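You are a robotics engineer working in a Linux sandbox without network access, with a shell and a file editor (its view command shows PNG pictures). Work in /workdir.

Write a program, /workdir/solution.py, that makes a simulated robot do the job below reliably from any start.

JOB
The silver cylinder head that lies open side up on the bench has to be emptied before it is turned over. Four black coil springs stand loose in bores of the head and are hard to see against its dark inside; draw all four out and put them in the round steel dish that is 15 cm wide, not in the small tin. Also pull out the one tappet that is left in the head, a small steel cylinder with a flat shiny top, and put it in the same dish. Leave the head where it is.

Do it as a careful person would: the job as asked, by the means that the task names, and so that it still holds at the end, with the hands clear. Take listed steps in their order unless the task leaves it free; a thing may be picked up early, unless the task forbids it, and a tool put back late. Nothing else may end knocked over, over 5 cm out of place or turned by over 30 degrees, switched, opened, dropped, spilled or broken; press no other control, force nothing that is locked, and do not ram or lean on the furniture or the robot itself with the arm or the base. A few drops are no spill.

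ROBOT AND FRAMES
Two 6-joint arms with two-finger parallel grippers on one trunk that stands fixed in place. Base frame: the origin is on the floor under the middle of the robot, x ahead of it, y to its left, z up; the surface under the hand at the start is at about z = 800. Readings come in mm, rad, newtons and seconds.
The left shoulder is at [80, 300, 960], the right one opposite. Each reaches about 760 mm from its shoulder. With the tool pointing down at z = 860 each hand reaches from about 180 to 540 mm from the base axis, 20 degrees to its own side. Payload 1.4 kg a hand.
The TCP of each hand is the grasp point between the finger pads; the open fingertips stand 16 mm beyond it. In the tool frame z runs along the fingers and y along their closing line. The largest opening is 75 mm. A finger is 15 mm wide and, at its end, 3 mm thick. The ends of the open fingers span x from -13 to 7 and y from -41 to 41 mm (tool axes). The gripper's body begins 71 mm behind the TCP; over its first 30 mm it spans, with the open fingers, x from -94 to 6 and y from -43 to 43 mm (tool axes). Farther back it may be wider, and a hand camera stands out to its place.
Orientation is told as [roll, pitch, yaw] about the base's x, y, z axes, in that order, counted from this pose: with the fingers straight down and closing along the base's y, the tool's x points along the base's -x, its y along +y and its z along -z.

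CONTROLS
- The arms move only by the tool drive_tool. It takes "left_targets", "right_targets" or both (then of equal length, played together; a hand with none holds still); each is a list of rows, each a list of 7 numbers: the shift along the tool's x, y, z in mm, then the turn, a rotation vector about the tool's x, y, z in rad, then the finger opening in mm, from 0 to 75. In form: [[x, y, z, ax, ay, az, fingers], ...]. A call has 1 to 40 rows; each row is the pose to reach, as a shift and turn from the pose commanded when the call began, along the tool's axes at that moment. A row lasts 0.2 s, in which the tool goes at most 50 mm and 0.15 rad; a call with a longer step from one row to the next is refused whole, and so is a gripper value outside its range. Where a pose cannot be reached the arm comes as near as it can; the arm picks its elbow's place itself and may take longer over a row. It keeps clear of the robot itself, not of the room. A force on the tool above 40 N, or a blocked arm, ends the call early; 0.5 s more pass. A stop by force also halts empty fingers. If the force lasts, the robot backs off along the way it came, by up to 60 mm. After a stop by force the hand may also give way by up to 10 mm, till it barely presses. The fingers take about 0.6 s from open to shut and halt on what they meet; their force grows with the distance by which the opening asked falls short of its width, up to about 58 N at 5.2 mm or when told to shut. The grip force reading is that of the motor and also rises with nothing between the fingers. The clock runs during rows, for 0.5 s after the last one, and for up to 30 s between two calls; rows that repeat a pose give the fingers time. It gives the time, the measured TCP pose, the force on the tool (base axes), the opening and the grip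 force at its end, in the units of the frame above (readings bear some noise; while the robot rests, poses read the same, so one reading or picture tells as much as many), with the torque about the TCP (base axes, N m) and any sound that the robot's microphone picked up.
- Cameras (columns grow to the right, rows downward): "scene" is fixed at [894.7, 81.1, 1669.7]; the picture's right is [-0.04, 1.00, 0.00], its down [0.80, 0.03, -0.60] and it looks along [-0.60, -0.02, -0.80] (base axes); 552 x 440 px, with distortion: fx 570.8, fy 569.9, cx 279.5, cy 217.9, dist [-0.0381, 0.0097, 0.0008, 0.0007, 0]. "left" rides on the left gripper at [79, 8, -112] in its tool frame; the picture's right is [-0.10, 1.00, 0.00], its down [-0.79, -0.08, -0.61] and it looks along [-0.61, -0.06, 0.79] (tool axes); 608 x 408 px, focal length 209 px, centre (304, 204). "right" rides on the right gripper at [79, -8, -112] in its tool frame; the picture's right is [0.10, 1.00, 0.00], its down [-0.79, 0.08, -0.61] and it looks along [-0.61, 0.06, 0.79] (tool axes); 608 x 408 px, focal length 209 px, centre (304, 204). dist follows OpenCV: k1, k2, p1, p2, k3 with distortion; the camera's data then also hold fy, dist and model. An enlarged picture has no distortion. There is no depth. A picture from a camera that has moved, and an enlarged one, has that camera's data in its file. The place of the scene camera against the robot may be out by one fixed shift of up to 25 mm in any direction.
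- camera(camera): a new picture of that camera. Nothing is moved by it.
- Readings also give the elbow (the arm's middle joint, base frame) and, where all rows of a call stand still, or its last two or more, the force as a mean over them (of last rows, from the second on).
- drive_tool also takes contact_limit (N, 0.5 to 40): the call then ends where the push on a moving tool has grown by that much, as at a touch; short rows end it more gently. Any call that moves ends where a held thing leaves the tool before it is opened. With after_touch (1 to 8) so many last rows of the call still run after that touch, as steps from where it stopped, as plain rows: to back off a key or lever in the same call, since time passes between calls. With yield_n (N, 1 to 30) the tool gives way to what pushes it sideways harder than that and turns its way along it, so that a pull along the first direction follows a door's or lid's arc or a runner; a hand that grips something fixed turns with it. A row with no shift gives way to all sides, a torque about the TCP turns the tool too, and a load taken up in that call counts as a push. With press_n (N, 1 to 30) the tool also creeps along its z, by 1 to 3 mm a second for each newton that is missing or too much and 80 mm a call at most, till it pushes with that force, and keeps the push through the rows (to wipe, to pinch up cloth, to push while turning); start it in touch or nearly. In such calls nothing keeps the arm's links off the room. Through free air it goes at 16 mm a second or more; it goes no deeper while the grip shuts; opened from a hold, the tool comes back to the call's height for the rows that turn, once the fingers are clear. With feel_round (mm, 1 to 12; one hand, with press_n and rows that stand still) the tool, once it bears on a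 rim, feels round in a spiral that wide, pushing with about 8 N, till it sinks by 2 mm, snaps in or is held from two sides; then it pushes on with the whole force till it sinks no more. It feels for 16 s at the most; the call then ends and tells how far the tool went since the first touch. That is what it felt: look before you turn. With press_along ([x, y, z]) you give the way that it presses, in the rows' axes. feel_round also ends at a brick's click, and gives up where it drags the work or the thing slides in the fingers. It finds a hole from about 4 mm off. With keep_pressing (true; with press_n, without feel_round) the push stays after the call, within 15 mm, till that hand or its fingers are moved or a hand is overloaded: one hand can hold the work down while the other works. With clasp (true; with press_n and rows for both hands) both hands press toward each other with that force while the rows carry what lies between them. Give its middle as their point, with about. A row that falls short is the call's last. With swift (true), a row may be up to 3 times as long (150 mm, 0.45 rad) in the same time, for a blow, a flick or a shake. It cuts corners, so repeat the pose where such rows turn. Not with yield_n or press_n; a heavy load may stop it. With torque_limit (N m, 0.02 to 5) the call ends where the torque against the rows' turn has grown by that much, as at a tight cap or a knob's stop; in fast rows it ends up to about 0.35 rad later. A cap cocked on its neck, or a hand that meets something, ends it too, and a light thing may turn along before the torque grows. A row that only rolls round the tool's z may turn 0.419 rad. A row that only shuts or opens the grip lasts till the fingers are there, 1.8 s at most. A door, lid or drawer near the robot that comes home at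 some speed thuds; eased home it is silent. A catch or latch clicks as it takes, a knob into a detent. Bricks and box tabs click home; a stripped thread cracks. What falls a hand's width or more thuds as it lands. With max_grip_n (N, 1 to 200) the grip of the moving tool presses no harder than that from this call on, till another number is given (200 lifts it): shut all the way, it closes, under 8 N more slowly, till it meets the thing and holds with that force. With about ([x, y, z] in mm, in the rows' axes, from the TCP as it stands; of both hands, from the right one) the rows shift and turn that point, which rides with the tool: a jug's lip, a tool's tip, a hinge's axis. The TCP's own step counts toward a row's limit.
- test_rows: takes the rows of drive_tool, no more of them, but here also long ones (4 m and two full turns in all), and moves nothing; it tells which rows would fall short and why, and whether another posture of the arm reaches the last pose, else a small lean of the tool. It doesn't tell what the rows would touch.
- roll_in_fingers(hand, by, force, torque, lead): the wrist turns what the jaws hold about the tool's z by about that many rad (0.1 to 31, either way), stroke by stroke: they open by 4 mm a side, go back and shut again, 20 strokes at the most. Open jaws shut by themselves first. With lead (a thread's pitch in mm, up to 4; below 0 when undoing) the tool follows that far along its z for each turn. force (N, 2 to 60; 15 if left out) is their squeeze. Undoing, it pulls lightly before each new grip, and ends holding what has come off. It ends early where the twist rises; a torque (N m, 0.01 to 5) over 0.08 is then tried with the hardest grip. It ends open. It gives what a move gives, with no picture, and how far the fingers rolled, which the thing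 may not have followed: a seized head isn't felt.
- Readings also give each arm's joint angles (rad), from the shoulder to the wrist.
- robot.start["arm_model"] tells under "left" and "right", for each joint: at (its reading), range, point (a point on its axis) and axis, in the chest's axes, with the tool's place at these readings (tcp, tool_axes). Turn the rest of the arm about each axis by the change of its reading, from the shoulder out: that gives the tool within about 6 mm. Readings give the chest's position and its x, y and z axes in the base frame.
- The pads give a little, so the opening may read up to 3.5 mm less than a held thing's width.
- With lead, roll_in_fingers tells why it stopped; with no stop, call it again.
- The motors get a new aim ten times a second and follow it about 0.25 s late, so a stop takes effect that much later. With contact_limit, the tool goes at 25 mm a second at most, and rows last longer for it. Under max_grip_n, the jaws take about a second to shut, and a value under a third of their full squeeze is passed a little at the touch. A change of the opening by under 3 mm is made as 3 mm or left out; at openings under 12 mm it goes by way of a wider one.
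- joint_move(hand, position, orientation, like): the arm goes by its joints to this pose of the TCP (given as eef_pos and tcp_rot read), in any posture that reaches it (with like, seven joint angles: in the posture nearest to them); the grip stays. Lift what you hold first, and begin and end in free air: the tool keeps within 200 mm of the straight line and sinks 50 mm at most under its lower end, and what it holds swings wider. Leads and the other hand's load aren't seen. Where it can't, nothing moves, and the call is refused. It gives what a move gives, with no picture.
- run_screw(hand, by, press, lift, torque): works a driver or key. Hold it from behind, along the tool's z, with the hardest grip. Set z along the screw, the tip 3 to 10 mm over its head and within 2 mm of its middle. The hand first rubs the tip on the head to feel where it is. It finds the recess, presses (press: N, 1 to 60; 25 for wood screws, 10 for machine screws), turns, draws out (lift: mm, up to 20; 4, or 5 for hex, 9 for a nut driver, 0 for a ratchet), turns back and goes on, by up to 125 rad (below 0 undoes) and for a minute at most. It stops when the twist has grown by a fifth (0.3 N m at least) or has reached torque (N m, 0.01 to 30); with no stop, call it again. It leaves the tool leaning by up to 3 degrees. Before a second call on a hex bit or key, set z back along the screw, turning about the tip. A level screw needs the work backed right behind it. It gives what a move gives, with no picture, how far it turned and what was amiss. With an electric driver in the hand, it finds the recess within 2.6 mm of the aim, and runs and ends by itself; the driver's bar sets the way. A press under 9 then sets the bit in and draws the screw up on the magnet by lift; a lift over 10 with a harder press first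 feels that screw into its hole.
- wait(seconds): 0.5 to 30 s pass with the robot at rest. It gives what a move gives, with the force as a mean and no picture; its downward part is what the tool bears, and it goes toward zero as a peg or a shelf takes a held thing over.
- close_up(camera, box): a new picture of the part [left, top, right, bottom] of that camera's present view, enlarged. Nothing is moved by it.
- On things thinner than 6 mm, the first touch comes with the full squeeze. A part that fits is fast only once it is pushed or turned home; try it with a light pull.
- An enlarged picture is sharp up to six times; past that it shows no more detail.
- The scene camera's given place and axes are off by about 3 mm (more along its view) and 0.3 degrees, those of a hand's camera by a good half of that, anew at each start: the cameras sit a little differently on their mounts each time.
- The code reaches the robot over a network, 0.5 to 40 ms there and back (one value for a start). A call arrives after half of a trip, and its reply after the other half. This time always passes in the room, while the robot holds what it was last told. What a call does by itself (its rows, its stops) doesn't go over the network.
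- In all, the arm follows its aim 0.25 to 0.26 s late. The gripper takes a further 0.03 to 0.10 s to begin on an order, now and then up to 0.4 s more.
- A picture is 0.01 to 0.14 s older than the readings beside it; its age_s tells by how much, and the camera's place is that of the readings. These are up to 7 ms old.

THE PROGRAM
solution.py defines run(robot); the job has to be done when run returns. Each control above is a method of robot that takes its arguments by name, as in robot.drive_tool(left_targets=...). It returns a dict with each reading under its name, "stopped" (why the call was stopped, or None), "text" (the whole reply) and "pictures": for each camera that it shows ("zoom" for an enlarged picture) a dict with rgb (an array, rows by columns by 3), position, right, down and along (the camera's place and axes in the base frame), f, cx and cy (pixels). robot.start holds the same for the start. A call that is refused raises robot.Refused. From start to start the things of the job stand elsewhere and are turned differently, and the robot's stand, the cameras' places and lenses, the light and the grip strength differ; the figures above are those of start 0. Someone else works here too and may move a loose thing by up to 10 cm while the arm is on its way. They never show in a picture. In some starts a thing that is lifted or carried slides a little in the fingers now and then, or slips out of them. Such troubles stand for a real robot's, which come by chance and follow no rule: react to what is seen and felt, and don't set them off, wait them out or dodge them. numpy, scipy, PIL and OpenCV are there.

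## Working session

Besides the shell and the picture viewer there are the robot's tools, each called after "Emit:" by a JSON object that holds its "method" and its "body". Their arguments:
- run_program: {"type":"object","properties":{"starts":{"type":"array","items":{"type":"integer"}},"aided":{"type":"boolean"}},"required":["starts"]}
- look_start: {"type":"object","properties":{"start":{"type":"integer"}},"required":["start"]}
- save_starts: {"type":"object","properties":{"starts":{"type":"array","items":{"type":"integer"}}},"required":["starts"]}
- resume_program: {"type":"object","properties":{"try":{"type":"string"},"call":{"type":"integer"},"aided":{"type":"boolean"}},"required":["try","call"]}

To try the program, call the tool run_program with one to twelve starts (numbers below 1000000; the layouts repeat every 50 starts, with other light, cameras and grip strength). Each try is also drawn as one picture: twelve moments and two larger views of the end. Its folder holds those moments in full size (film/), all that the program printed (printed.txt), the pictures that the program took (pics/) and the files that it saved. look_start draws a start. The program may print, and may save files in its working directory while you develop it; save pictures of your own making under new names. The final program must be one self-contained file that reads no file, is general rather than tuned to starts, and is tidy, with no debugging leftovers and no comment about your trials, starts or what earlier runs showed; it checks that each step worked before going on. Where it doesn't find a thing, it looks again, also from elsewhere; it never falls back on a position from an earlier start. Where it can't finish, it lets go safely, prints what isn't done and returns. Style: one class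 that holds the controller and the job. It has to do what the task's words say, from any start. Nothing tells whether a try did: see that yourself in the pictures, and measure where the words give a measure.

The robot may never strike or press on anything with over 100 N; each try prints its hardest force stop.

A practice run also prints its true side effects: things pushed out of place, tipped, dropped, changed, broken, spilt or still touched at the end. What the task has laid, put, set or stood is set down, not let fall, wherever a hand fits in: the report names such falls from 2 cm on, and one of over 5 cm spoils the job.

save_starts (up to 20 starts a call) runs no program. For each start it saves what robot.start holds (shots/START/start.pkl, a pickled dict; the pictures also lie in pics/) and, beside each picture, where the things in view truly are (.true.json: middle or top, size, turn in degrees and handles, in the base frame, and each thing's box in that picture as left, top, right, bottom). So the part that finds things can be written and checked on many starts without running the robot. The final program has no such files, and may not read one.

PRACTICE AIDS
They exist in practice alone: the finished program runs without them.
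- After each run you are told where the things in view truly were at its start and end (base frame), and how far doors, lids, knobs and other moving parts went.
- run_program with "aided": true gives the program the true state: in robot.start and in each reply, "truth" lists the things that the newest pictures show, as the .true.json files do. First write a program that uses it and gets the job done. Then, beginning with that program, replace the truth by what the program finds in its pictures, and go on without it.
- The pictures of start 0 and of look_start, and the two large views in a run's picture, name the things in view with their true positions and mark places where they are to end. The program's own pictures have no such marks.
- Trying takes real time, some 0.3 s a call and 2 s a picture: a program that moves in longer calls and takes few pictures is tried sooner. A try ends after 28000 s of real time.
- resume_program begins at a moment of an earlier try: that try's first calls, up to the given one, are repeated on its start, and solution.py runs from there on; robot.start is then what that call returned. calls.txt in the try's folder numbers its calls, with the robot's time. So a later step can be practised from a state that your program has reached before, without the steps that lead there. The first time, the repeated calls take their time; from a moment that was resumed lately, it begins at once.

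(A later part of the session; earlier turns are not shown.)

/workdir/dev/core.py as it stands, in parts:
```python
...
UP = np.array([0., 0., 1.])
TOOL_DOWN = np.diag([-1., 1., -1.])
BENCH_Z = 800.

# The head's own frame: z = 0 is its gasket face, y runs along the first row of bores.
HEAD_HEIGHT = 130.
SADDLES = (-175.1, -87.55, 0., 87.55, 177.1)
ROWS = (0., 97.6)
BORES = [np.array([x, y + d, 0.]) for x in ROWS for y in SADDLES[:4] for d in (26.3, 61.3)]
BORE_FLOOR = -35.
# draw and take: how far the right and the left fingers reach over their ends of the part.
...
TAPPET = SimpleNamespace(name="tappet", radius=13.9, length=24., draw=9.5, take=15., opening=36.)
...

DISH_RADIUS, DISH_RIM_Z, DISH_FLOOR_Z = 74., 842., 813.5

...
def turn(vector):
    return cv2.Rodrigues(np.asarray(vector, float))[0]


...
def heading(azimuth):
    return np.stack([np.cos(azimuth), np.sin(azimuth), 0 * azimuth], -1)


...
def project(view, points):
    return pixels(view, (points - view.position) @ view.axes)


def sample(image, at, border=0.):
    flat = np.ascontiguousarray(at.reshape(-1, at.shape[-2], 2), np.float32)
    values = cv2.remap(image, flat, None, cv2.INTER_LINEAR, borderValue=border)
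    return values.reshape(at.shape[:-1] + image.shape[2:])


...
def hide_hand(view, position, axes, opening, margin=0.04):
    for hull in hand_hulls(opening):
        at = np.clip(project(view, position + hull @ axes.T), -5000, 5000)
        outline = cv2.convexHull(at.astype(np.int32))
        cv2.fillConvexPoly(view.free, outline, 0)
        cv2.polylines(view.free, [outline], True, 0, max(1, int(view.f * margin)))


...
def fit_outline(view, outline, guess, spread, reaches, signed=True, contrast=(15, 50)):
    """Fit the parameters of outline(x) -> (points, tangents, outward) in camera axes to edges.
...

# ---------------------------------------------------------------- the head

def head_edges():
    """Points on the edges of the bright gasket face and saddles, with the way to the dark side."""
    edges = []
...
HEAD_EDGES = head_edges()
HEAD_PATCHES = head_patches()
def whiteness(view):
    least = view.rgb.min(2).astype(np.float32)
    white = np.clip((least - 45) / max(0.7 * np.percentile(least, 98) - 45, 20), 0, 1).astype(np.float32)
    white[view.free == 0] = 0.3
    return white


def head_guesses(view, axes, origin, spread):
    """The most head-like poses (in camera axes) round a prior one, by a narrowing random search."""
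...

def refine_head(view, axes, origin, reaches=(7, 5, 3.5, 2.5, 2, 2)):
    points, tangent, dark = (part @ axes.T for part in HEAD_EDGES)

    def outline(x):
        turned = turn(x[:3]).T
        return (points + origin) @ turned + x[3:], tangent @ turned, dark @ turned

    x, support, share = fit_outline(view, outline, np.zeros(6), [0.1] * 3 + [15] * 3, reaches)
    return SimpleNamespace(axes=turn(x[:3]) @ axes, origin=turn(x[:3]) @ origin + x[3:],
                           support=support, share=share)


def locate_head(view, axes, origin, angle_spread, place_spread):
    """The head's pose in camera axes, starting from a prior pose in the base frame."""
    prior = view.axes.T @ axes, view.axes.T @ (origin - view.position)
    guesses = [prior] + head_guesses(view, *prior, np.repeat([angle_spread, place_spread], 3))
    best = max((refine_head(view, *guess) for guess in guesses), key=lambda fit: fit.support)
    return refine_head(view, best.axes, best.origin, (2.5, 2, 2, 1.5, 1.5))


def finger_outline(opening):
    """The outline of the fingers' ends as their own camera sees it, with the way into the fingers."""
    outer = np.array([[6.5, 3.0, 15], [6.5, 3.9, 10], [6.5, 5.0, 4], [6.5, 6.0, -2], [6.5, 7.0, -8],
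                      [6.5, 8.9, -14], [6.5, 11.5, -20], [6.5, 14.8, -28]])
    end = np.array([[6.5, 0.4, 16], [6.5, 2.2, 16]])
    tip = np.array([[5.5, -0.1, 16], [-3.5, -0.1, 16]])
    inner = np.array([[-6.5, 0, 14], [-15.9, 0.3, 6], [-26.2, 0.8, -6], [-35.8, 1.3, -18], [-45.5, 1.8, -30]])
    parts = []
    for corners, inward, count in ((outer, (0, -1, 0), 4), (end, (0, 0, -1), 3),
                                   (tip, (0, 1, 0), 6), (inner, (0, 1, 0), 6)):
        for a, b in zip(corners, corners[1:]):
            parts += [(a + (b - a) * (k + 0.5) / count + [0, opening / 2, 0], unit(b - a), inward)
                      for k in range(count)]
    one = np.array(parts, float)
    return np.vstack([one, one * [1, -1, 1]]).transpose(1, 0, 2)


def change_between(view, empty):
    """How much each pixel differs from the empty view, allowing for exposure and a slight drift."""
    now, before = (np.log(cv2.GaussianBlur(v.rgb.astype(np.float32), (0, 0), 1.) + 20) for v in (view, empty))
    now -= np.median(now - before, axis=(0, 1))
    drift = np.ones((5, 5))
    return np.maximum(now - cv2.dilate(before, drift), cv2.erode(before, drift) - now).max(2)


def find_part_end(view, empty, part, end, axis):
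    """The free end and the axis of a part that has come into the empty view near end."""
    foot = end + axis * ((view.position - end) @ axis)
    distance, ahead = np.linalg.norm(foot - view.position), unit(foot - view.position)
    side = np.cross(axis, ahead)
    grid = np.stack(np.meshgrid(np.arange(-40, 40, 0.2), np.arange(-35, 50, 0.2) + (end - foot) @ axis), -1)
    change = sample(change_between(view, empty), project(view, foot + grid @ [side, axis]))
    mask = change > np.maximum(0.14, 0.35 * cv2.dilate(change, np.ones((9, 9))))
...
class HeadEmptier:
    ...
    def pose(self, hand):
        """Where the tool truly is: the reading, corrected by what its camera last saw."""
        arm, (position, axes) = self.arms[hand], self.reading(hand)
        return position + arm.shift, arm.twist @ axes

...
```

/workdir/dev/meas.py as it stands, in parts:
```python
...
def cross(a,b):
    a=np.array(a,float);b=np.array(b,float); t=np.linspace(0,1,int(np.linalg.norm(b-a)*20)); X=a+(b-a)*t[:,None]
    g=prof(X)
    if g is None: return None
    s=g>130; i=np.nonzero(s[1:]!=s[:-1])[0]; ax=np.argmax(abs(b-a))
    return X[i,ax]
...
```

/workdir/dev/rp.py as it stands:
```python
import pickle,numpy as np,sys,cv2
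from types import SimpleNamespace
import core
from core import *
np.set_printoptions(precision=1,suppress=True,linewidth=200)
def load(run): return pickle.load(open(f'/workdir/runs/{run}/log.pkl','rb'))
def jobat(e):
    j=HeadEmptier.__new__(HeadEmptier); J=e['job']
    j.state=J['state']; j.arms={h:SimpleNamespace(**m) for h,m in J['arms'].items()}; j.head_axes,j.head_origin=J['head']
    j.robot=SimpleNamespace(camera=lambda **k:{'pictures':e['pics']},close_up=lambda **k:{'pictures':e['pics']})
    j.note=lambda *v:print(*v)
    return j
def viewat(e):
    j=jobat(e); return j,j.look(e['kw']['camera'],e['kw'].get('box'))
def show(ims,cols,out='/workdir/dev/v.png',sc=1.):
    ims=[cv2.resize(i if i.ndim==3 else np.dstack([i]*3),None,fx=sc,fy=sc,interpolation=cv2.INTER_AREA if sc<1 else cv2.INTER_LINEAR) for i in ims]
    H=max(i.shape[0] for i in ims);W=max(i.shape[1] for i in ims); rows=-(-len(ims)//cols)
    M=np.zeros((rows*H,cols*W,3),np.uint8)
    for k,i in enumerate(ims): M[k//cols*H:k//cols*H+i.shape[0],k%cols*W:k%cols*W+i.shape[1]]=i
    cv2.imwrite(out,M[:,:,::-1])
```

View /workdir/dev/v.png

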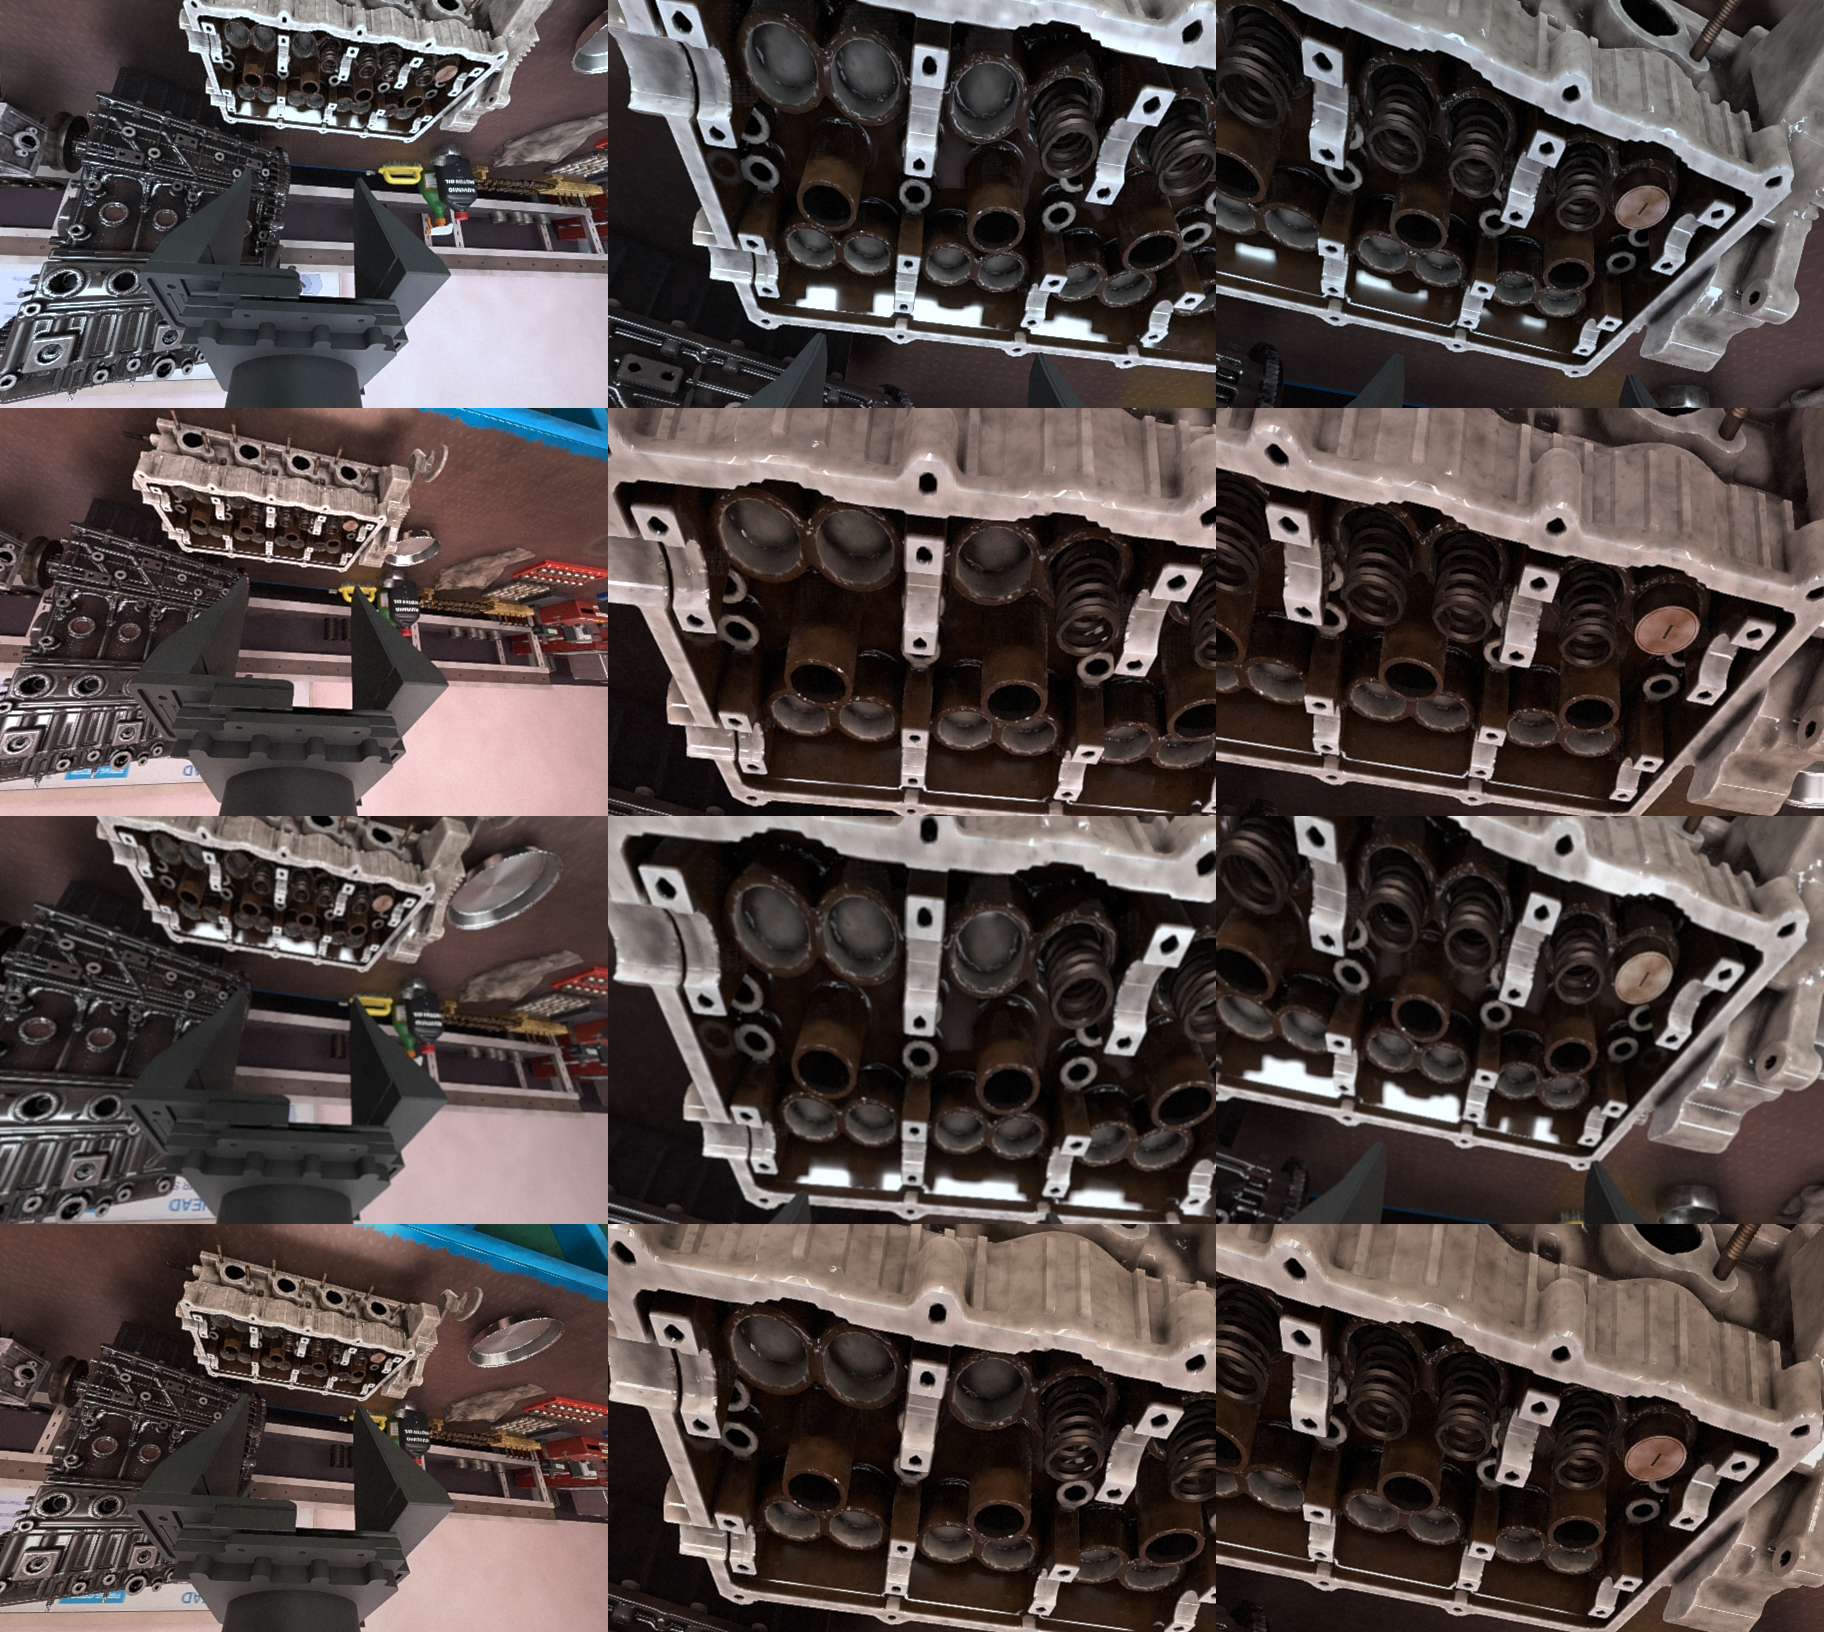

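View /workdir/dev/v2.png

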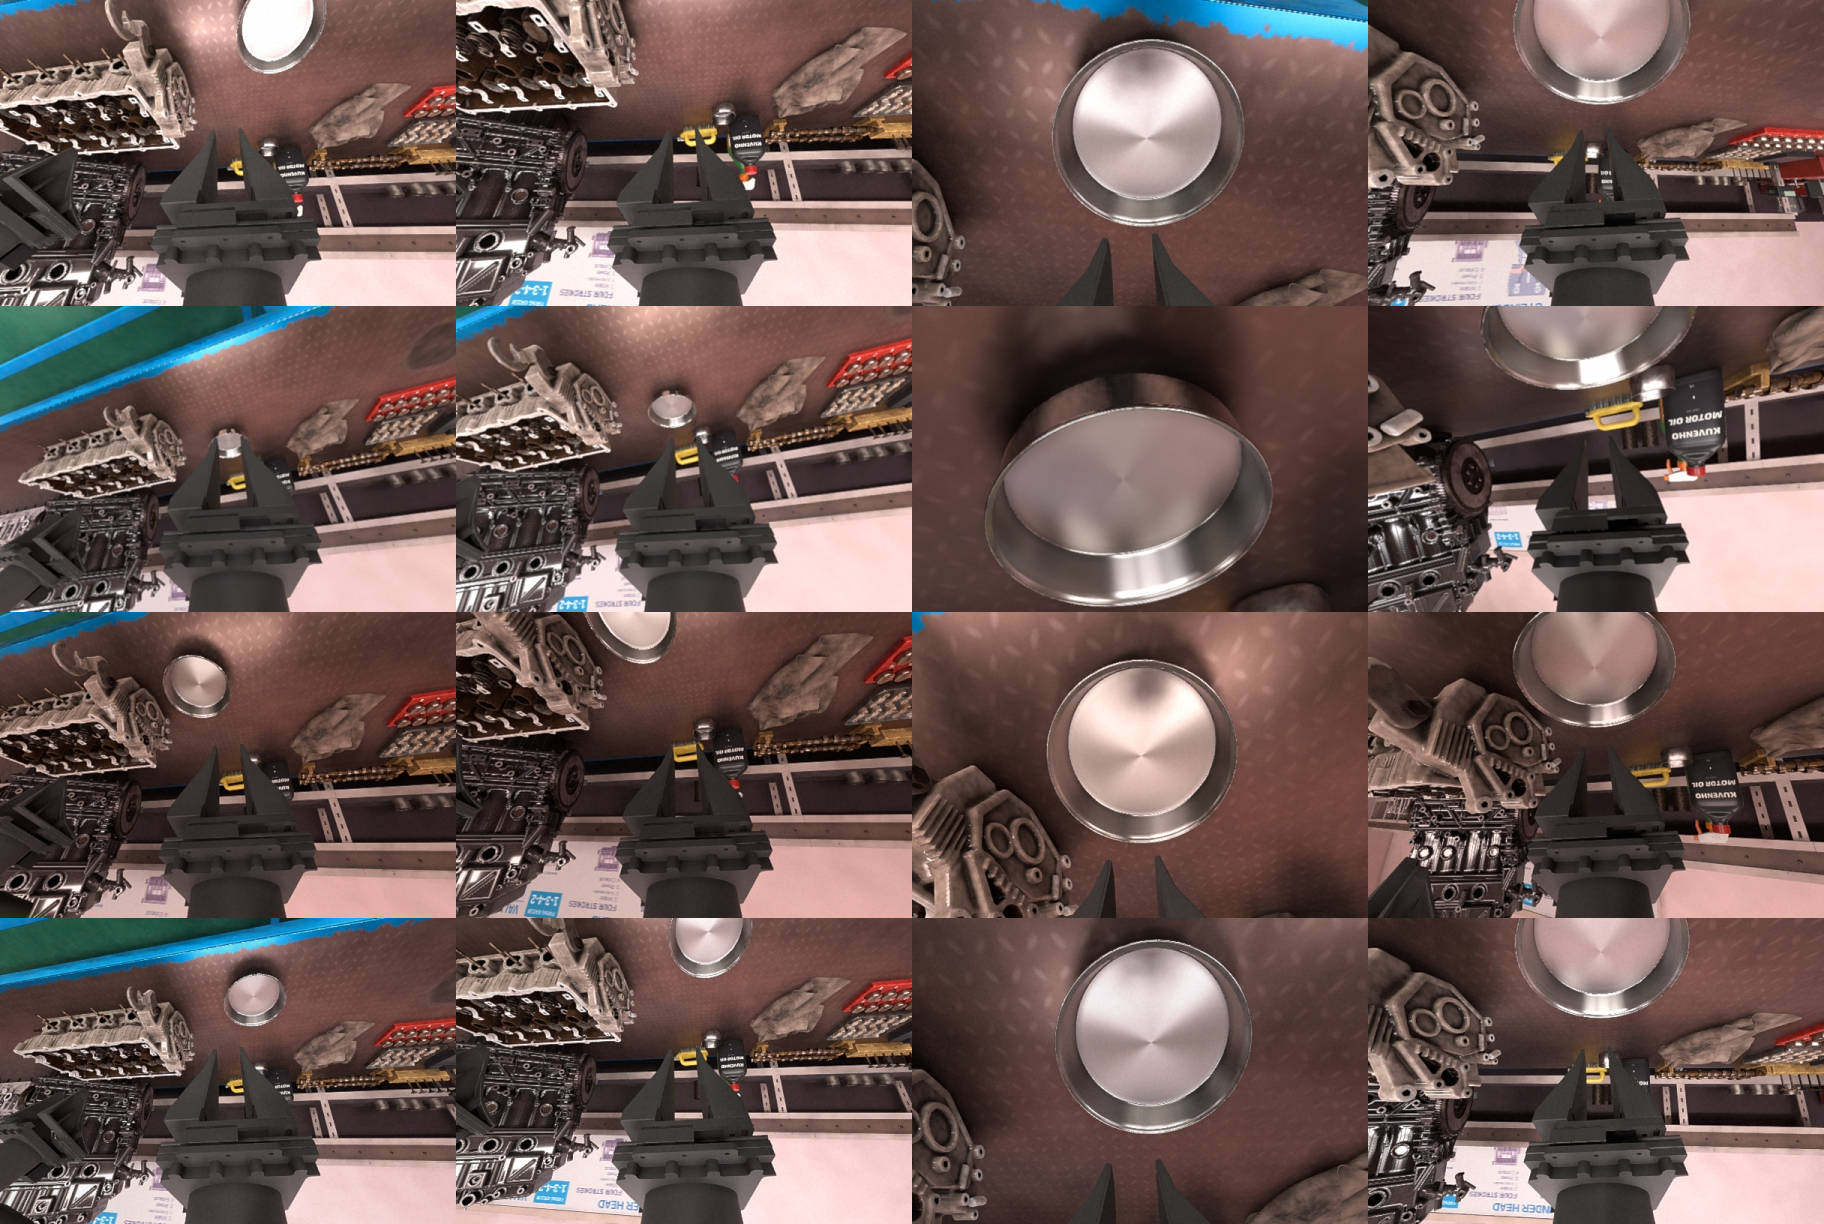

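```bash
cd /workdir/dev; python3 - <<'E'
s=open('core.py').read()
a=s.index('def refine_head'); b=s.index('def finger_outline')
s=s[:a]+'''def locate_head(view, axes, origin, angle_spread, place_spread):
    """The head's pose in camera axes, starting from a prior pose in the base frame."""
    prior, spread = seen_from(view, axes, origin), [0.1] * 3 + [15] * 3
    guesses = [prior] + head_guesses(view, *prior, np.repeat([angle_spread, place_spread], 3))
    best = max((fit_pose(view, HEAD_EDGES, *guess, spread, (7, 5, 3.5, 2.5, 2, 2)) for guess in guesses),
               key=lambda fit: fit.support)
    return fit_pose(view, HEAD_EDGES, best.axes, best.origin, spread, (2.5, 2, 2, 1.5, 1.5))


def head_places(view):
    """The likeliest poses of the head anywhere on the bench."""
    points, weights = HEAD_PATCHES
    white = cv2.GaussianBlur(from_above(view, whiteness(view), GASKET_Z, 0.3) - 0.3, (0, 0), 1.5)
    places = []
    for yaw in np.arange(72) * np.pi / 36:
        axes, kernel = turn(yaw * UP), np.zeros((181, 181), np.float32)
        cells = 90 + np.round(points @ axes.T / PLAN_STEP).astype(int)
        np.add.at(kernel, (cells[:, 0], cells[:, 1]), weights)
        score = cv2.filter2D(white, -1, kernel, borderType=cv2.BORDER_CONSTANT)
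        places.append((score.max(), axes, PLAN.reshape(-1, 3)[score.argmax()] + GASKET_Z * UP))
    return [place[1:] for place in sorted(places, key=lambda place: -place[0])[:6]]


def bore_brightness(view, axes, origin, bore):
    """How bright a bore's mouth and the place of a tappet's top are, against the gasket face."""
    points, weights = HEAD_PATCHES
    blue = view.rgb[..., 2].astype(np.float32)
    face = sample(blue, project(view, origin + points[None, weights > 0] @ axes.T), np.nan)
    disc = np.vstack([radius * heading(np.arange(2 * radius) * np.pi / radius) for radius in (3, 6, 9)])
    levels = np.array([BORE_TOP, BORE_FLOOR + TAPPET.length])[:, None, None] * UP
    mouth, top = sample(blue, project(view, origin + (bore + disc + levels) @ axes.T), np.nan)
    return np.array([np.percentile(mouth, 60), np.percentile(top, 25)]) / np.nanmedian(face)


# ---------------------------------------------------------------- the dish

def dish_edges(camera):
    """The rim, and as much of the floor's edge as shows from a camera at this offset from the rim's middle."""
    out = heading(np.arange(90) * np.pi / 45)
    floor = DISH_FLOOR_RADIUS * out - DISH_DEPTH * UP
    sight = floor + (camera - floor) * DISH_DEPTH / (camera[2] + DISH_DEPTH)
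    shown = np.linalg.norm(sight, axis=1) < DISH_RADIUS - 2
    outward = np.vstack([out, out[shown]])
    return np.vstack([DISH_RADIUS * out, floor[shown]]), np.cross(UP, outward), outward


def locate_dish(view, middle, slack):
    """The dish's pose in camera axes, if its rim's middle is within about slack of that place."""
    reach = slack * view.f / np.linalg.norm(middle - view.position)
    return fit_pose(view, dish_edges(view.position - middle), *seen_from(view, np.eye(3), middle),
                    [0.03] * 3 + [15, 15, 3], np.geomspace(max(reach, 3), 2, 7), signed=False, contrast=(6, 20))


def dish_places(view):
    """The likeliest places for the rim's middle anywhere on the bench."""
    grey = np.where(view.free > 0, np.log(view.grey + 20), np.nan).astype(np.float32)
    along_x, along_y = np.gradient(from_above(view, grey, DISH_RIM_Z, np.nan))
    slope = np.nan_to_num(along_x + 1j * along_y)
    doubled = slope ** 2 / (np.abs(slope) ** 2 + 0.06 ** 2)
    offset = PLAN_STEP * (np.arange(-30, 31)[:, None] + 1j * np.arange(-30, 31))
    ring = np.exp(2j * np.angle(offset) - ((np.abs(offset) - DISH_RADIUS + 3) / 8) ** 2)
    score = sum(cv2.filter2D(part(doubled), -1, part(ring), borderType=cv2.BORDER_CONSTANT)
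                for part in (np.real, np.imag))
    peaks = np.flatnonzero(score == cv2.dilate(score, np.ones((9, 9))))
    return PLAN.reshape(-1, 3)[peaks[np.argsort(-score.flat[peaks])[:5]]] + DISH_RIM_Z * UP


# ---------------------------------------------------------------- the fingers and what they hold

'''+s[b:]
s=s.replace('''

# ---------------------------------------------------------------- the head
''','''

def seen_from(view, axes, origin):
    return view.axes.T @ axes, view.axes.T @ (origin - view.position)


def fit_pose(view, edges, axes, origin, spread, reaches, **options):
    """Refine a thing's pose in camera axes by its edges; spread: turns of the camera, shifts of the thing."""
    points, tangent, outward = (part @ axes.T for part in edges)

    def outline(x):
        turned = turn(x[:3]).T
        return (points + origin + axes @ x[3:]) @ turned, tangent @ turned, outward @ turned

    x, support, share = fit_outline(view, outline, np.zeros(6), spread, reaches, **options)
    return SimpleNamespace(axes=turn(x[:3]) @ axes, origin=turn(x[:3]) @ (origin + axes @ x[3:]),
                           support=support, share=share)


def from_above(view, image, height, border):
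    """The image spread out over the plan of the bench, as if all of it lay at one height."""
    return sample(image, project(view, PLAN + height * UP), border)


# ---------------------------------------------------------------- the head
''',1)
s=s.replace('''BENCH_Z = 800.
''','''BENCH_Z = 800.
PLAN_STEP = 3.
PLAN = np.stack(np.meshgrid(np.arange(250, 950, PLAN_STEP), np.arange(-650, 650, PLAN_STEP), [0.], indexing="ij"),
                -1)[:, :, 0]
''',1)
s=s.replace('HEAD_HEIGHT = 130.','GASKET_Z = BENCH_Z + 130.').replace('BORE_FLOOR = -35.','BORE_TOP, BORE_FLOOR = -22., -35.')
s=s.replace('DISH_RADIUS, DISH_RIM_Z, DISH_FLOOR_Z = 74., 842., 813.5','DISH_RADIUS, DISH_FLOOR_RADIUS, DISH_RIM_Z, DISH_DEPTH = 74., 63., BENCH_Z + 42., 28.5')
open('core.py','w').write(s)
E
cat > th.py <<'E'
from rp import *
import time,re
S=(66,73,59,61,67,56,60,72,64,78)
for s in S:
    L=[e for e in load(f'013_start{s}') if e['pics']]
    j,v=viewat(L[4]); hide_hand(v,*j.pose('right'),75)
    t=time.time(); P=head_places(v); t1=time.time()-t
    out=[]
    for A,o in P:
        f=locate_head(v,A,o,0.04,10.)
        out.append(f'{np.degrees(np.arctan2(A[1,0],A[0,0])):.0f} {(o-j.head_origin)[:2].round()} {f.support:.0f}/{f.share:.2f}')
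    print(s,f'{t1:.1f} {time.time()-t:.1f}',' | '.join(out))
E
python3 th.py
cat > tb.py <<'E'
from rp import *
np.set_printoptions(precision=2)
S=(66,73,59,61,67,56,60,72,64,78)
for s in S:
    L=[e for e in load(f'013_start{s}') if e['pics']]
    F=[]
    for k,b in enumerate(BORES):
        j,v=viewat(L[6 if b[1]<0 else 8]); F.append(bore_brightness(v,j.head_axes,j.head_origin,b))
    F=(np.array(F)*100).round().astype(int); print(s,F[:,0],F[:,1])
E
python3 tb.py
```

```text
66 0.7 4.4 5 [-26.  -8.] 335/0.63 | -175 [79.  1.] 194/0.37 | 0 [-26.  -5.] 335/0.63 | 10 [-23. -14.] 335/0.63 | 180 [82. -8.] 194/0.37 | -170 [73.  4.] 110/0.21
73 0.8 4.6 0 [-24.  -7.] 273/0.52 | 180 [84. -4.] 162/0.31 | 5 [-24. -10.] 273/0.52 | -175 [81. -1.] 161/0.30 | -5 [-30.  -1.] 273/0.51 | 175 [ 75. -10.] 163/0.31
59 0.7 4.5 5 [20. -2.] 294/0.55 | -175 [122.   7.] 180/0.34 | 0 [14.  4.] 294/0.55 | 10 [14. -8.] 294/0.55 | -170 [122.  10.] 180/0.34 | 180 [122.   1.] 180/0.34
61 0.8 4.6 180 [112.   5.] 164/0.32 | 0 [13.  5.] 283/0.53 | 5 [ 7. -1.] 282/0.53 | -175 [112.  11.] 164/0.32 | -5 [16.  5.] 280/0.53 | 175 [115.  -1.] 163/0.31
67 0.7 4.5 -5 [-10.  -1.] 259/0.49 | 0 [-10.  -7.] 260/0.49 | 180 [95. -4.] 150/0.28 | 175 [ 95. -10.] 148/0.28 | -10 [-19.   5.] 260/0.49 | 5 [-16. -10.] 262/0.49
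56 0.7 4.1 0 [-21.   1.] 261/0.49 | -5 [-24.   7.] 261/0.49 | 180 [84.  4.] 158/0.30 | 175 [84. -2.] 118/0.22 | 5 [-30.  -2.] 263/0.50 | -175 [81.  7.] 118/0.22
60 0.7 4.1 0 [6. 3.] 260/0.50 | 180 [114.   6.] 106/0.20 | -5 [12.  9.] 261/0.50 | 175 [114.  -0.] 106/0.20 | 5 [ 3. -3.] 260/0.50 | -175 [105.   9.] 120/0.23
72 0.7 3.4 0 [-14.  -9.] 275/0.52 | 180 [91. -9.] 167/0.33 | -5 [-14.  -6.] 275/0.52 | 175 [ 91. -15.] 166/0.33 | 5 [-14. -12.] 275/0.52 | -175 [88. -3.] 167/0.33
64 0.7 4.0 -175 [96. -4.] 159/0.30 | 5 [ -9. -16.] 270/0.51 | 180 [96. -7.] 160/0.30 | 0 [ -9. -10.] 269/0.51 | 175 [ 84. -10.] 119/0.23 | -5 [-21.  -4.] 269/0.51
78 0.6 3.6 180 [113.  13.] 118/0.22 | 0 [11. 13.] 276/0.52 | 5 [8. 7.] 276/0.52 | -175 [113.  19.] 163/0.31 | -5 [ 8. 19.] 277/0.52 | 175 [116.  10.] 111/0.21
66 [34 33 30 17 12 12 11 43 30 30 30 25 28 28 24 30] [17 21 21 12  7  8 12 39 11 15 19 17 10  4  6  3]
73 [27 24 19  9  7  8  9 38 28 30 31 27 27 28 23 30] [13 13 16 11  8 11 11 40  4  3  3  5  3  4  4  3]
59 [28 31 23 14 13 14 14 51 31 30 33 27 29 30 26 31] [18 15 16 10  7 10 12 43  7 11 16 18 14 10 13  4]
61 [33 33 30 17 17 16 15 58 31 31 30 27 28 27 22 28] [20 20 20  9  5  8 10 45 16 15 19 17 21 20 13 17]
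67 [30 25 24 15 12 11 12 47 29 30 30 26 27 27 26 30] [16 14 15  9  8  9 10 41  8  9 17 14 13 11 14  8]
56 [29 24 17 11  7  8  9 37 29 32 32 25 26 27 24 32] [13 14 13 11  6  7  8 39  3  4  4  3  4  3  4  3]
60 [29 24 18  9  7  6  8 39 29 30 31 25 26 28 24 31] [13 13 12 10  5  9  8 40  5  3  4  4  4  3  4  2]
72 [34 33 31 18 13 15 13 49 31 31 31 26 29 27 26 29] [21 21 21 12  8 10 11 42 18 20 21 18 18 18 17 11]
64 [28 25 20  9  8  8  9 38 30 30 32 28 27 28 25 32] [13 15 15 11  7 11 10 40  4  4  4  4  4  4  4  3]
78 [27 25 22 13  5  7 10 41 29 33 33 27 26 26 24 30] [16 15 15  8  8  8  8 40  7  8  8  4  4  3  5  3]
```

```bash
cd /workdir/dev; cat > tb.py <<'E'
from rp import *
np.set_printoptions(precision=2)
S=(66,73,59,61,67,56,60,72,64,78)
def feat(view, axes, origin, bore):
    points, weights = HEAD_PATCHES
    rgb = view.rgb.astype(np.float32)
    face = np.nanmedian(sample(rgb, project(view, origin + points[None, weights > 0] @ axes.T), (np.nan,)*3)[0],0)
    disc = np.vstack([radius * heading(np.arange(2 * radius) * np.pi / radius) for radius in (3, 6, 9, 12)])
    levels = np.array([BORE_TOP, BORE_FLOOR + TAPPET.length])[:, None, None] * UP
    mouth, top = sample(rgb, project(view, origin + (bore + disc + levels) @ axes.T), (np.nan,)*3)/face
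    return np.percentile(2*mouth[:,2]-mouth[:,0],70),np.percentile(mouth[:,2],80),np.percentile(top[:36,0],25)
for s in S:
    L=[e for e in load(f'013_start{s}') if e['pics']]
    F=[]
    for k,b in enumerate(BORES):
        j,v=viewat(L[6 if b[1]<0 else 8]); F.append(feat(v,j.head_axes,j.head_origin,b))
    F=(np.array(F)*100).round().astype(int); print(s,F[:,0],F[:,1],F[:,2])
E
python3 tb.py
cat > td.py <<'E'
from rp import *
import time,re
S=(66,73,59,61,67,56,60,72,64,78)
def est(j,v,f):
    n=v.axes@f.axes[:,2]; tw=turn(np.cross(n,UP)); p=j.pose('left')[0]
    return p+tw@(v.position+v.axes@f.origin-p), np.degrees(np.cross(n,UP))[:2]
for s in S:
    L=[e for e in load(f'013_start{s}') if e['pics']]
    D=np.array([float(x) for x in re.findall(r'\[([^\]]*)\]',open(f'../runs/013_start{s}/notes.txt').readline())[1].split()])
    for k in(9,10,11):
        j,v=viewat(L[k]); hide_hand(v,*j.pose('left'),22)
        out=[]
        for o in dish_places(v):
            f=locate_dish(v,o,8)
            out.append(f'{(o-D)[:2].round().astype(int)} {f.support:.0f}/{f.share:.2f}')
        print(s,k,' | '.join(out))
    for k in(11,12,13):
        j,v=viewat(L[k]); hide_hand(v,*j.pose('left'),22)
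        f=locate_dish(v,D,15); e,t=est(j,v,f); print('   ',k,e-D,t,f'{f.support:.0f}/{f.share:.2f}',end='')
    print()
E
python3 td.py
```

```text
66 [31 31 27 14 10 10 10 27 33 34 35 28 32 30 27 33] [35 36 32 23 21 18 18 52 38 41 39 33 38 34 31 40] [23 22 22 15  9 11 16 63 20 22 21 20 13 12 13 11]
73 [26 24 20  7  6  6  6 23 30 32 35 27 30 28 25 33] [34 30 27 14 13 12 12 50 39 40 41 34 36 34 32 39] [23 19 19 17 11 16 15 65 13 13 13 15 13 13 13 11]
59 [25 28 22 11 10  9 10 36 33 32 35 28 32 31 28 34] [32 33 29 23 16 16 20 59 40 38 41 35 38 38 32 41] [22 22 19 15 10 14 16 67 16 22 25 23 22 17 20 13]
61 [29 29 26 11 11 11 11 43 33 31 32 29 30 28 24 30] [34 36 32 23 19 19 19 66 39 36 39 36 38 34 28 35] [25 22 23 13  8 11 15 68 19 22 23 21 24 24 20 24]
67 [26 27 21 10  9  7  7 28 32 30 34 27 31 30 26 30] [31 33 27 20 17 17 15 53 39 37 40 35 37 34 31 35] [21 18 19 14 13 13 14 65 18 18 23 21 21 20 21 17]
56 [28 23 20  7  6  5  6 15 29 36 35 25 28 27 26 33] [33 31 27 14 11 11 14 49 37 44 43 31 34 34 31 40] [22 18 16 16 11 13 13 66 13 13 14 13 13 12 14 12]
60 [26 23 20  6  6  4  5 20 30 33 36 26 29 27 27 33] [32 30 26 14 12 10 10 48 38 41 43 33 37 33 32 42] [21 16 16 16 10 13 13 66 13 12 13 13 13 12 12 12]
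72 [28 29 26 12  9 10  9 36 32 31 33 27 31 27 26 31] [35 36 32 21 16 19 19 58 37 38 39 34 38 33 31 37] [26 24 24 17 13 15 15 65 24 24 24 24 25 24 22 19]
64 [28 25 22  8  7  6  7 23 33 33 35 27 31 28 26 31] [33 31 28 16 13 12 13 51 41 41 41 33 37 34 32 40] [21 19 18 16 12 16 15 66 12 13 13 13 13 13 13 12]
78 [25 24 21 10  5  6  7 20 33 36 38 29 29 27 25 30] [30 31 27 20 10 11 13 48 39 46 45 35 36 32 31 40] [21 21 17 13 12 12 12 65 13 16 14 12 13 12 14 11]
66 9 [21 10] 75/0.61 | [ 336 -659] 10/0.08 | [ 297 -686] 13/0.10 | [ 180 -599] 28/0.21 | [ 444 -905] 17/0.14
66 10 [ 312 -605] 14/0.11 | [ 285 -647] 15/0.11 | [ 300 -623] 13/0.10 | [ 186 -539] 23/0.17 | [303 250] 26/0.19
66 11 [3 7] 104/0.58 | [ 270 -464] 21/0.17 | [ 381 -689] 10/0.10 | [ 363 -665] 12/0.12 | [ 237 -620] 10/0.20
    11 [-1.8  4.4  0.9] [-0.8  1.7] 104/0.58    12 [-2.6  1.8 -1.3] [-1.6  2.2] 104/0.58    13 [-0.6  3.7  2.5] [-4.   0.8] 64/0.51
73 9 [  43 -446] 22/0.17 | [-236 -323] 21/0.15 | [  55 -536] 11/0.09 | [-236 -353] 17/0.12 | [-239 -290] 19/0.13
73 10 [ 34 -14] 41/0.30 | [-23   1] 11/0.08 | [  19 -554] 19/0.15 | [ -98 -206] 29/0.21 | [ 139 -419] 18/0.14
73 11 [ 25 -20] 68/0.49 | [-35  -2] 10/0.07 | [-125 -209] 18/0.13 | [-104 -233] 31/0.22 | [169 172] 11/0.09
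    11 [-4.8  1.8  5. ] [3.2 1.5] 70/0.49    12 [-2.5  2.7  4.4] [3.4 1.3] 74/0.52    13 [-0.8  3.7  8.4] [4.1 1.4] 59/0.52
59 9 [-39  14] 14/0.10 | [ 210 -619] 13/0.10 | [0 2] 51/0.40 | [ 216 -685] 13/0.11 | [ 195 -688] 13/0.11
59 10 [3 8] 74/0.50 | [-33  20] 20/0.13 | [ 186 -664] 15/0.13 | [ 201 -571] 11/0.09 | [  48 -562] 21/0.17
59 11 [3 2] 78/0.52 | [-30  14] 18/0.12 | [ 228 -682] 13/0.11 | [ -72 -208] 20/0.14 | [ 210 -718] 12/0.10
    11 [-3.  -3.9  1. ] [-1.5  1.7] 79/0.53    12 [-1.8 -4.3  1.7] [-1.7  1.4] 69/0.46    13 [ 0.6 -0.5  2.6] [-1.5  1.1] 66/0.52
61 9 [ 8 12] 85/0.55 | [-16  27] 25/0.15 | [ 308 -570] 12/0.09 | [ 170 -570] 22/0.17 | [ 323 -543] 8/0.07
61 10 [14 15] 49/0.53 | [ 299 -567] 14/0.11 | [-13  27] 8/0.11 | [197 360] 20/0.14 | [ 155 -654] 9/0.14
61 11 [11  0] 97/0.54 | [ 368 -729] 8/0.16 | [  65 -393] 27/0.21 | [  17 -150] 27/0.18 | [227 312] 10/0.10
    11 [-1.9 -8.3  2.8] [-2.9  3.9] 99/0.55    12 [-2.5 -6.1  2.5] [-2.2  4.3] 91/0.51    13 [ 1.  -3.5  6.4] [-1.8  3.4] 71/0.49
67 9 [ 9 -1] 58/0.36 | [ 336 -520] 16/0.13 | [ 321 -772] 12/0.10 | [ 498 -571] 8/0.06 | [ 366 -409] 17/0.13
67 10 [18 -1] 43/0.63 | [ 306 -466] 19/0.14 | [ 450 -676] 12/0.10 | [ 306 -505] 18/0.14 | [ 321 -382] 23/0.17
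67 11 [  6 -10] 119/0.66 | [ 243 -712] 18/0.16 | [288 296] 12/0.10 | [ 243 -502] 14/0.17 | [ 147 -337] 24/0.19
    11 [-1.1 -8.3  5.2] [-0.7  2.9] 115/0.64    12 [-3.8 -8.3  2.9] [-0.6  4.1] 89/0.49    13 [-1.6 -3.9  8. ] [0.1 3.5] 69/0.49
56 9 [-14  13] 54/0.43 | [ 121 -701] 15/0.12 | [   4 -347] 18/0.14 | [-65   4] 11/0.07 | [  16 -743] 17/0.14
56 10 [-11  10] 80/0.55 | [-50  -2] 14/0.10 | [  85 -461] 18/0.14 | [ 235 -479] 8/0.06 | [ 112 -656] 17/0.13
56 11 [-5  4] 82/0.55 | [-41  16] 18/0.12 | [-44 -11] 17/0.11 | [ 127 -413] 24/0.19 | [ 40 256] 18/0.13
    11 [-2.7  3.  -2.4] [-0.1 -0. ] 82/0.56    12 [-1.1  3.3 -1. ] [ 0.1 -0.7] 72/0.49    13 [ 0.8 -0.4 -1.2] [ 0.7 -0.4] 58/0.56
60 9 [-9 11] 81/0.53 | [-42   5] 23/0.14 | [ 282 -589] 14/0.11 | [ 315 -406] 10/0.09 | [ 162 -481] 23/0.18
60 10 [ 273 -574] 17/0.13 | [-6 20] 59/0.52 | [ 264 -547] 14/0.11 | [204 260] 22/0.16 | [ 297 -388] 9/0.07
60 11 [-6 11] 103/0.57 | [ 288 -595] 17/0.14 | [ 321 -733] 19/0.17 | [198 236] 26/0.19 | [ 168 -532] 19/0.18
    11 [-2.3  4.1 -4.3] [-1.8 -0.4] 107/0.60    12 [-2.6  1.  -5.5] [-2.9 -0.3] 107/0.59    13 [ 1.6  2.3 -5.2] [-3.9 -1.3] 64/0.51
72 9 [-18   1] 27/0.17 | [ 9 -2] 84/0.55 | [ 312 -695] 12/0.09 | [ 171 -503] 20/0.16 | [ 291 -743] 12/0.10
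72 10 [21  1] 67/0.55 | [ 285 -695] 14/0.11 | [ 264 -749] 14/0.12 | [  18 -395] 33/0.24 | [129 277] 21/0.15
72 11 [6 1] 94/0.52 | [  -6 -221] 30/0.21 | [144 253] 25/0.19 | [ 315 -758] 11/0.10 | [ 318 -647] 13/0.11
    11 [-0.5  0.6 -0.3] [-0.3  2.3] 96/0.53    12 [-2.5 -0.8 -1. ] [-0.7  3.3] 113/0.63    13 [ 0.4 -1.9  5.5] [-1.1  2.3] 66/0.49
64 9 [ 6 -9] 62/0.45 | [-30   0] 19/0.13 | [ 144 -450] 24/0.19 | [ 138 -480] 15/0.12 | [-126 -312] 18/0.13
64 10 [-24   0] 23/0.15 | [  6 -12] 86/0.57 | [ 243 -585] 19/0.15 | [ 252 -726] 17/0.14 | [  33 -423] 26/0.20
64 11 [ 3 -9] 85/0.55 | [-27 -12] 21/0.13 | [  30 -387] 21/0.16 | [ -12 -183] 24/0.17 | [   9 -225] 33/0.23
    11 [-2.7 -1.6  2.9] [2.2 1.5] 85/0.54    12 [-2.  -0.3  2.6] [2.7 1.5] 84/0.53    13 [0.  2.8 4.7] [2.6 1.2] 65/0.51
78 9 [10  3] 14/0.12 | [ -41 -495] 24/0.18 | [ 250 -534] 7/0.05 | [ 100 -489] 19/0.15 | [  79 -729] 16/0.13
78 10 [10  9] 17/0.12 | [70 12] 46/0.33 | [ 199 -627] 11/0.09 | [ 181 -651] 11/0.09 | [ 205 -387] 9/0.07
78 11 [-8  9] 16/0.11 | [55  9] 51/0.36 | [ 214 -603] 11/0.09 | [ 238 -444] 5/0.04 | [ 91 303] 15/0.11
    11 [43.6  5.8 -9.2] [ 1.6 -3.4] 45/0.31    12 [29.9  0.6 -8.4] [ 0.2 -2.5] 12/0.08    13 [19.4  6.8 -7. ] [ 5.6 -3.1] 21/0.16
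```

```bash
cd /workdir/dev; cat ../runs/013_start78/notes.txt; python3 - <<'E'
from rp import *
L=[e for e in load('013_start78') if e['pics']]
D=np.array([687,289,842.]); ims=[]
for k in(10,11,12,13):
    j,v=viewat(L[k]); im=v.rgb.copy()
    for p in project(v,dish_edges(v.position-D)[0]): cv2.circle(im,tuple(p.round().astype(int)),1,(0,255,0),-1)
    ims.append(im); print(j.pose('left')[0], j.arms['left'].command[0],v.position)
show(ims,2)
E
```

```text
0 t=0.0 truth [ 532.7 -119.7  930. ] [687. 289. 842.]
3 t=9.1 mount right [-3.5 -1.7  5.4] 0.61
6 t=18.4 mount left [ 0.67  0.8  -0.63] 0.78
8 t=18.4 aim right [ 393.4 -188.6 1144. ] 0.60
10 t=26.2 aim right [ 525.  -204.5 1051.9] 0.50
12 t=29.1 head right 300.52 0.58 [-0.6  1.1 -3.2] [-0.74  1.68 -1.39]
13 t=29.1 aim right [ 472.9  -49.6 1070.3] 0.65
15 t=32.6 head right 287.57 0.59 [ 0.9 -3.8 -6.4] [-1.28  1.32 -1.47]
16 t=32.6 aim left [ 400.1  247.4 1088.2] 0.40
18 t=41.2 aim left [ 485.2  250.6 1106.7] 0.55
20 t=43.7 aim left [ 577.7  282.7 1008.1] 0.60
[ 482.   250.9 1107. ] [ 485.2  250.6 1106.7] [ 355.5  271.6 1162.6]
[ 576.5  282.  1012.6] [ 577.6  282.7 1008.1] [ 445.8  292.7 1060.8]
[ 576.5  282.  1012.6] [ 577.6  282.7 1008.1] [ 445.8  292.7 1060.8]
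[688.1 287.4 929.1] [690.4 288.9 925.9] [551.  297.3 954.2]
```

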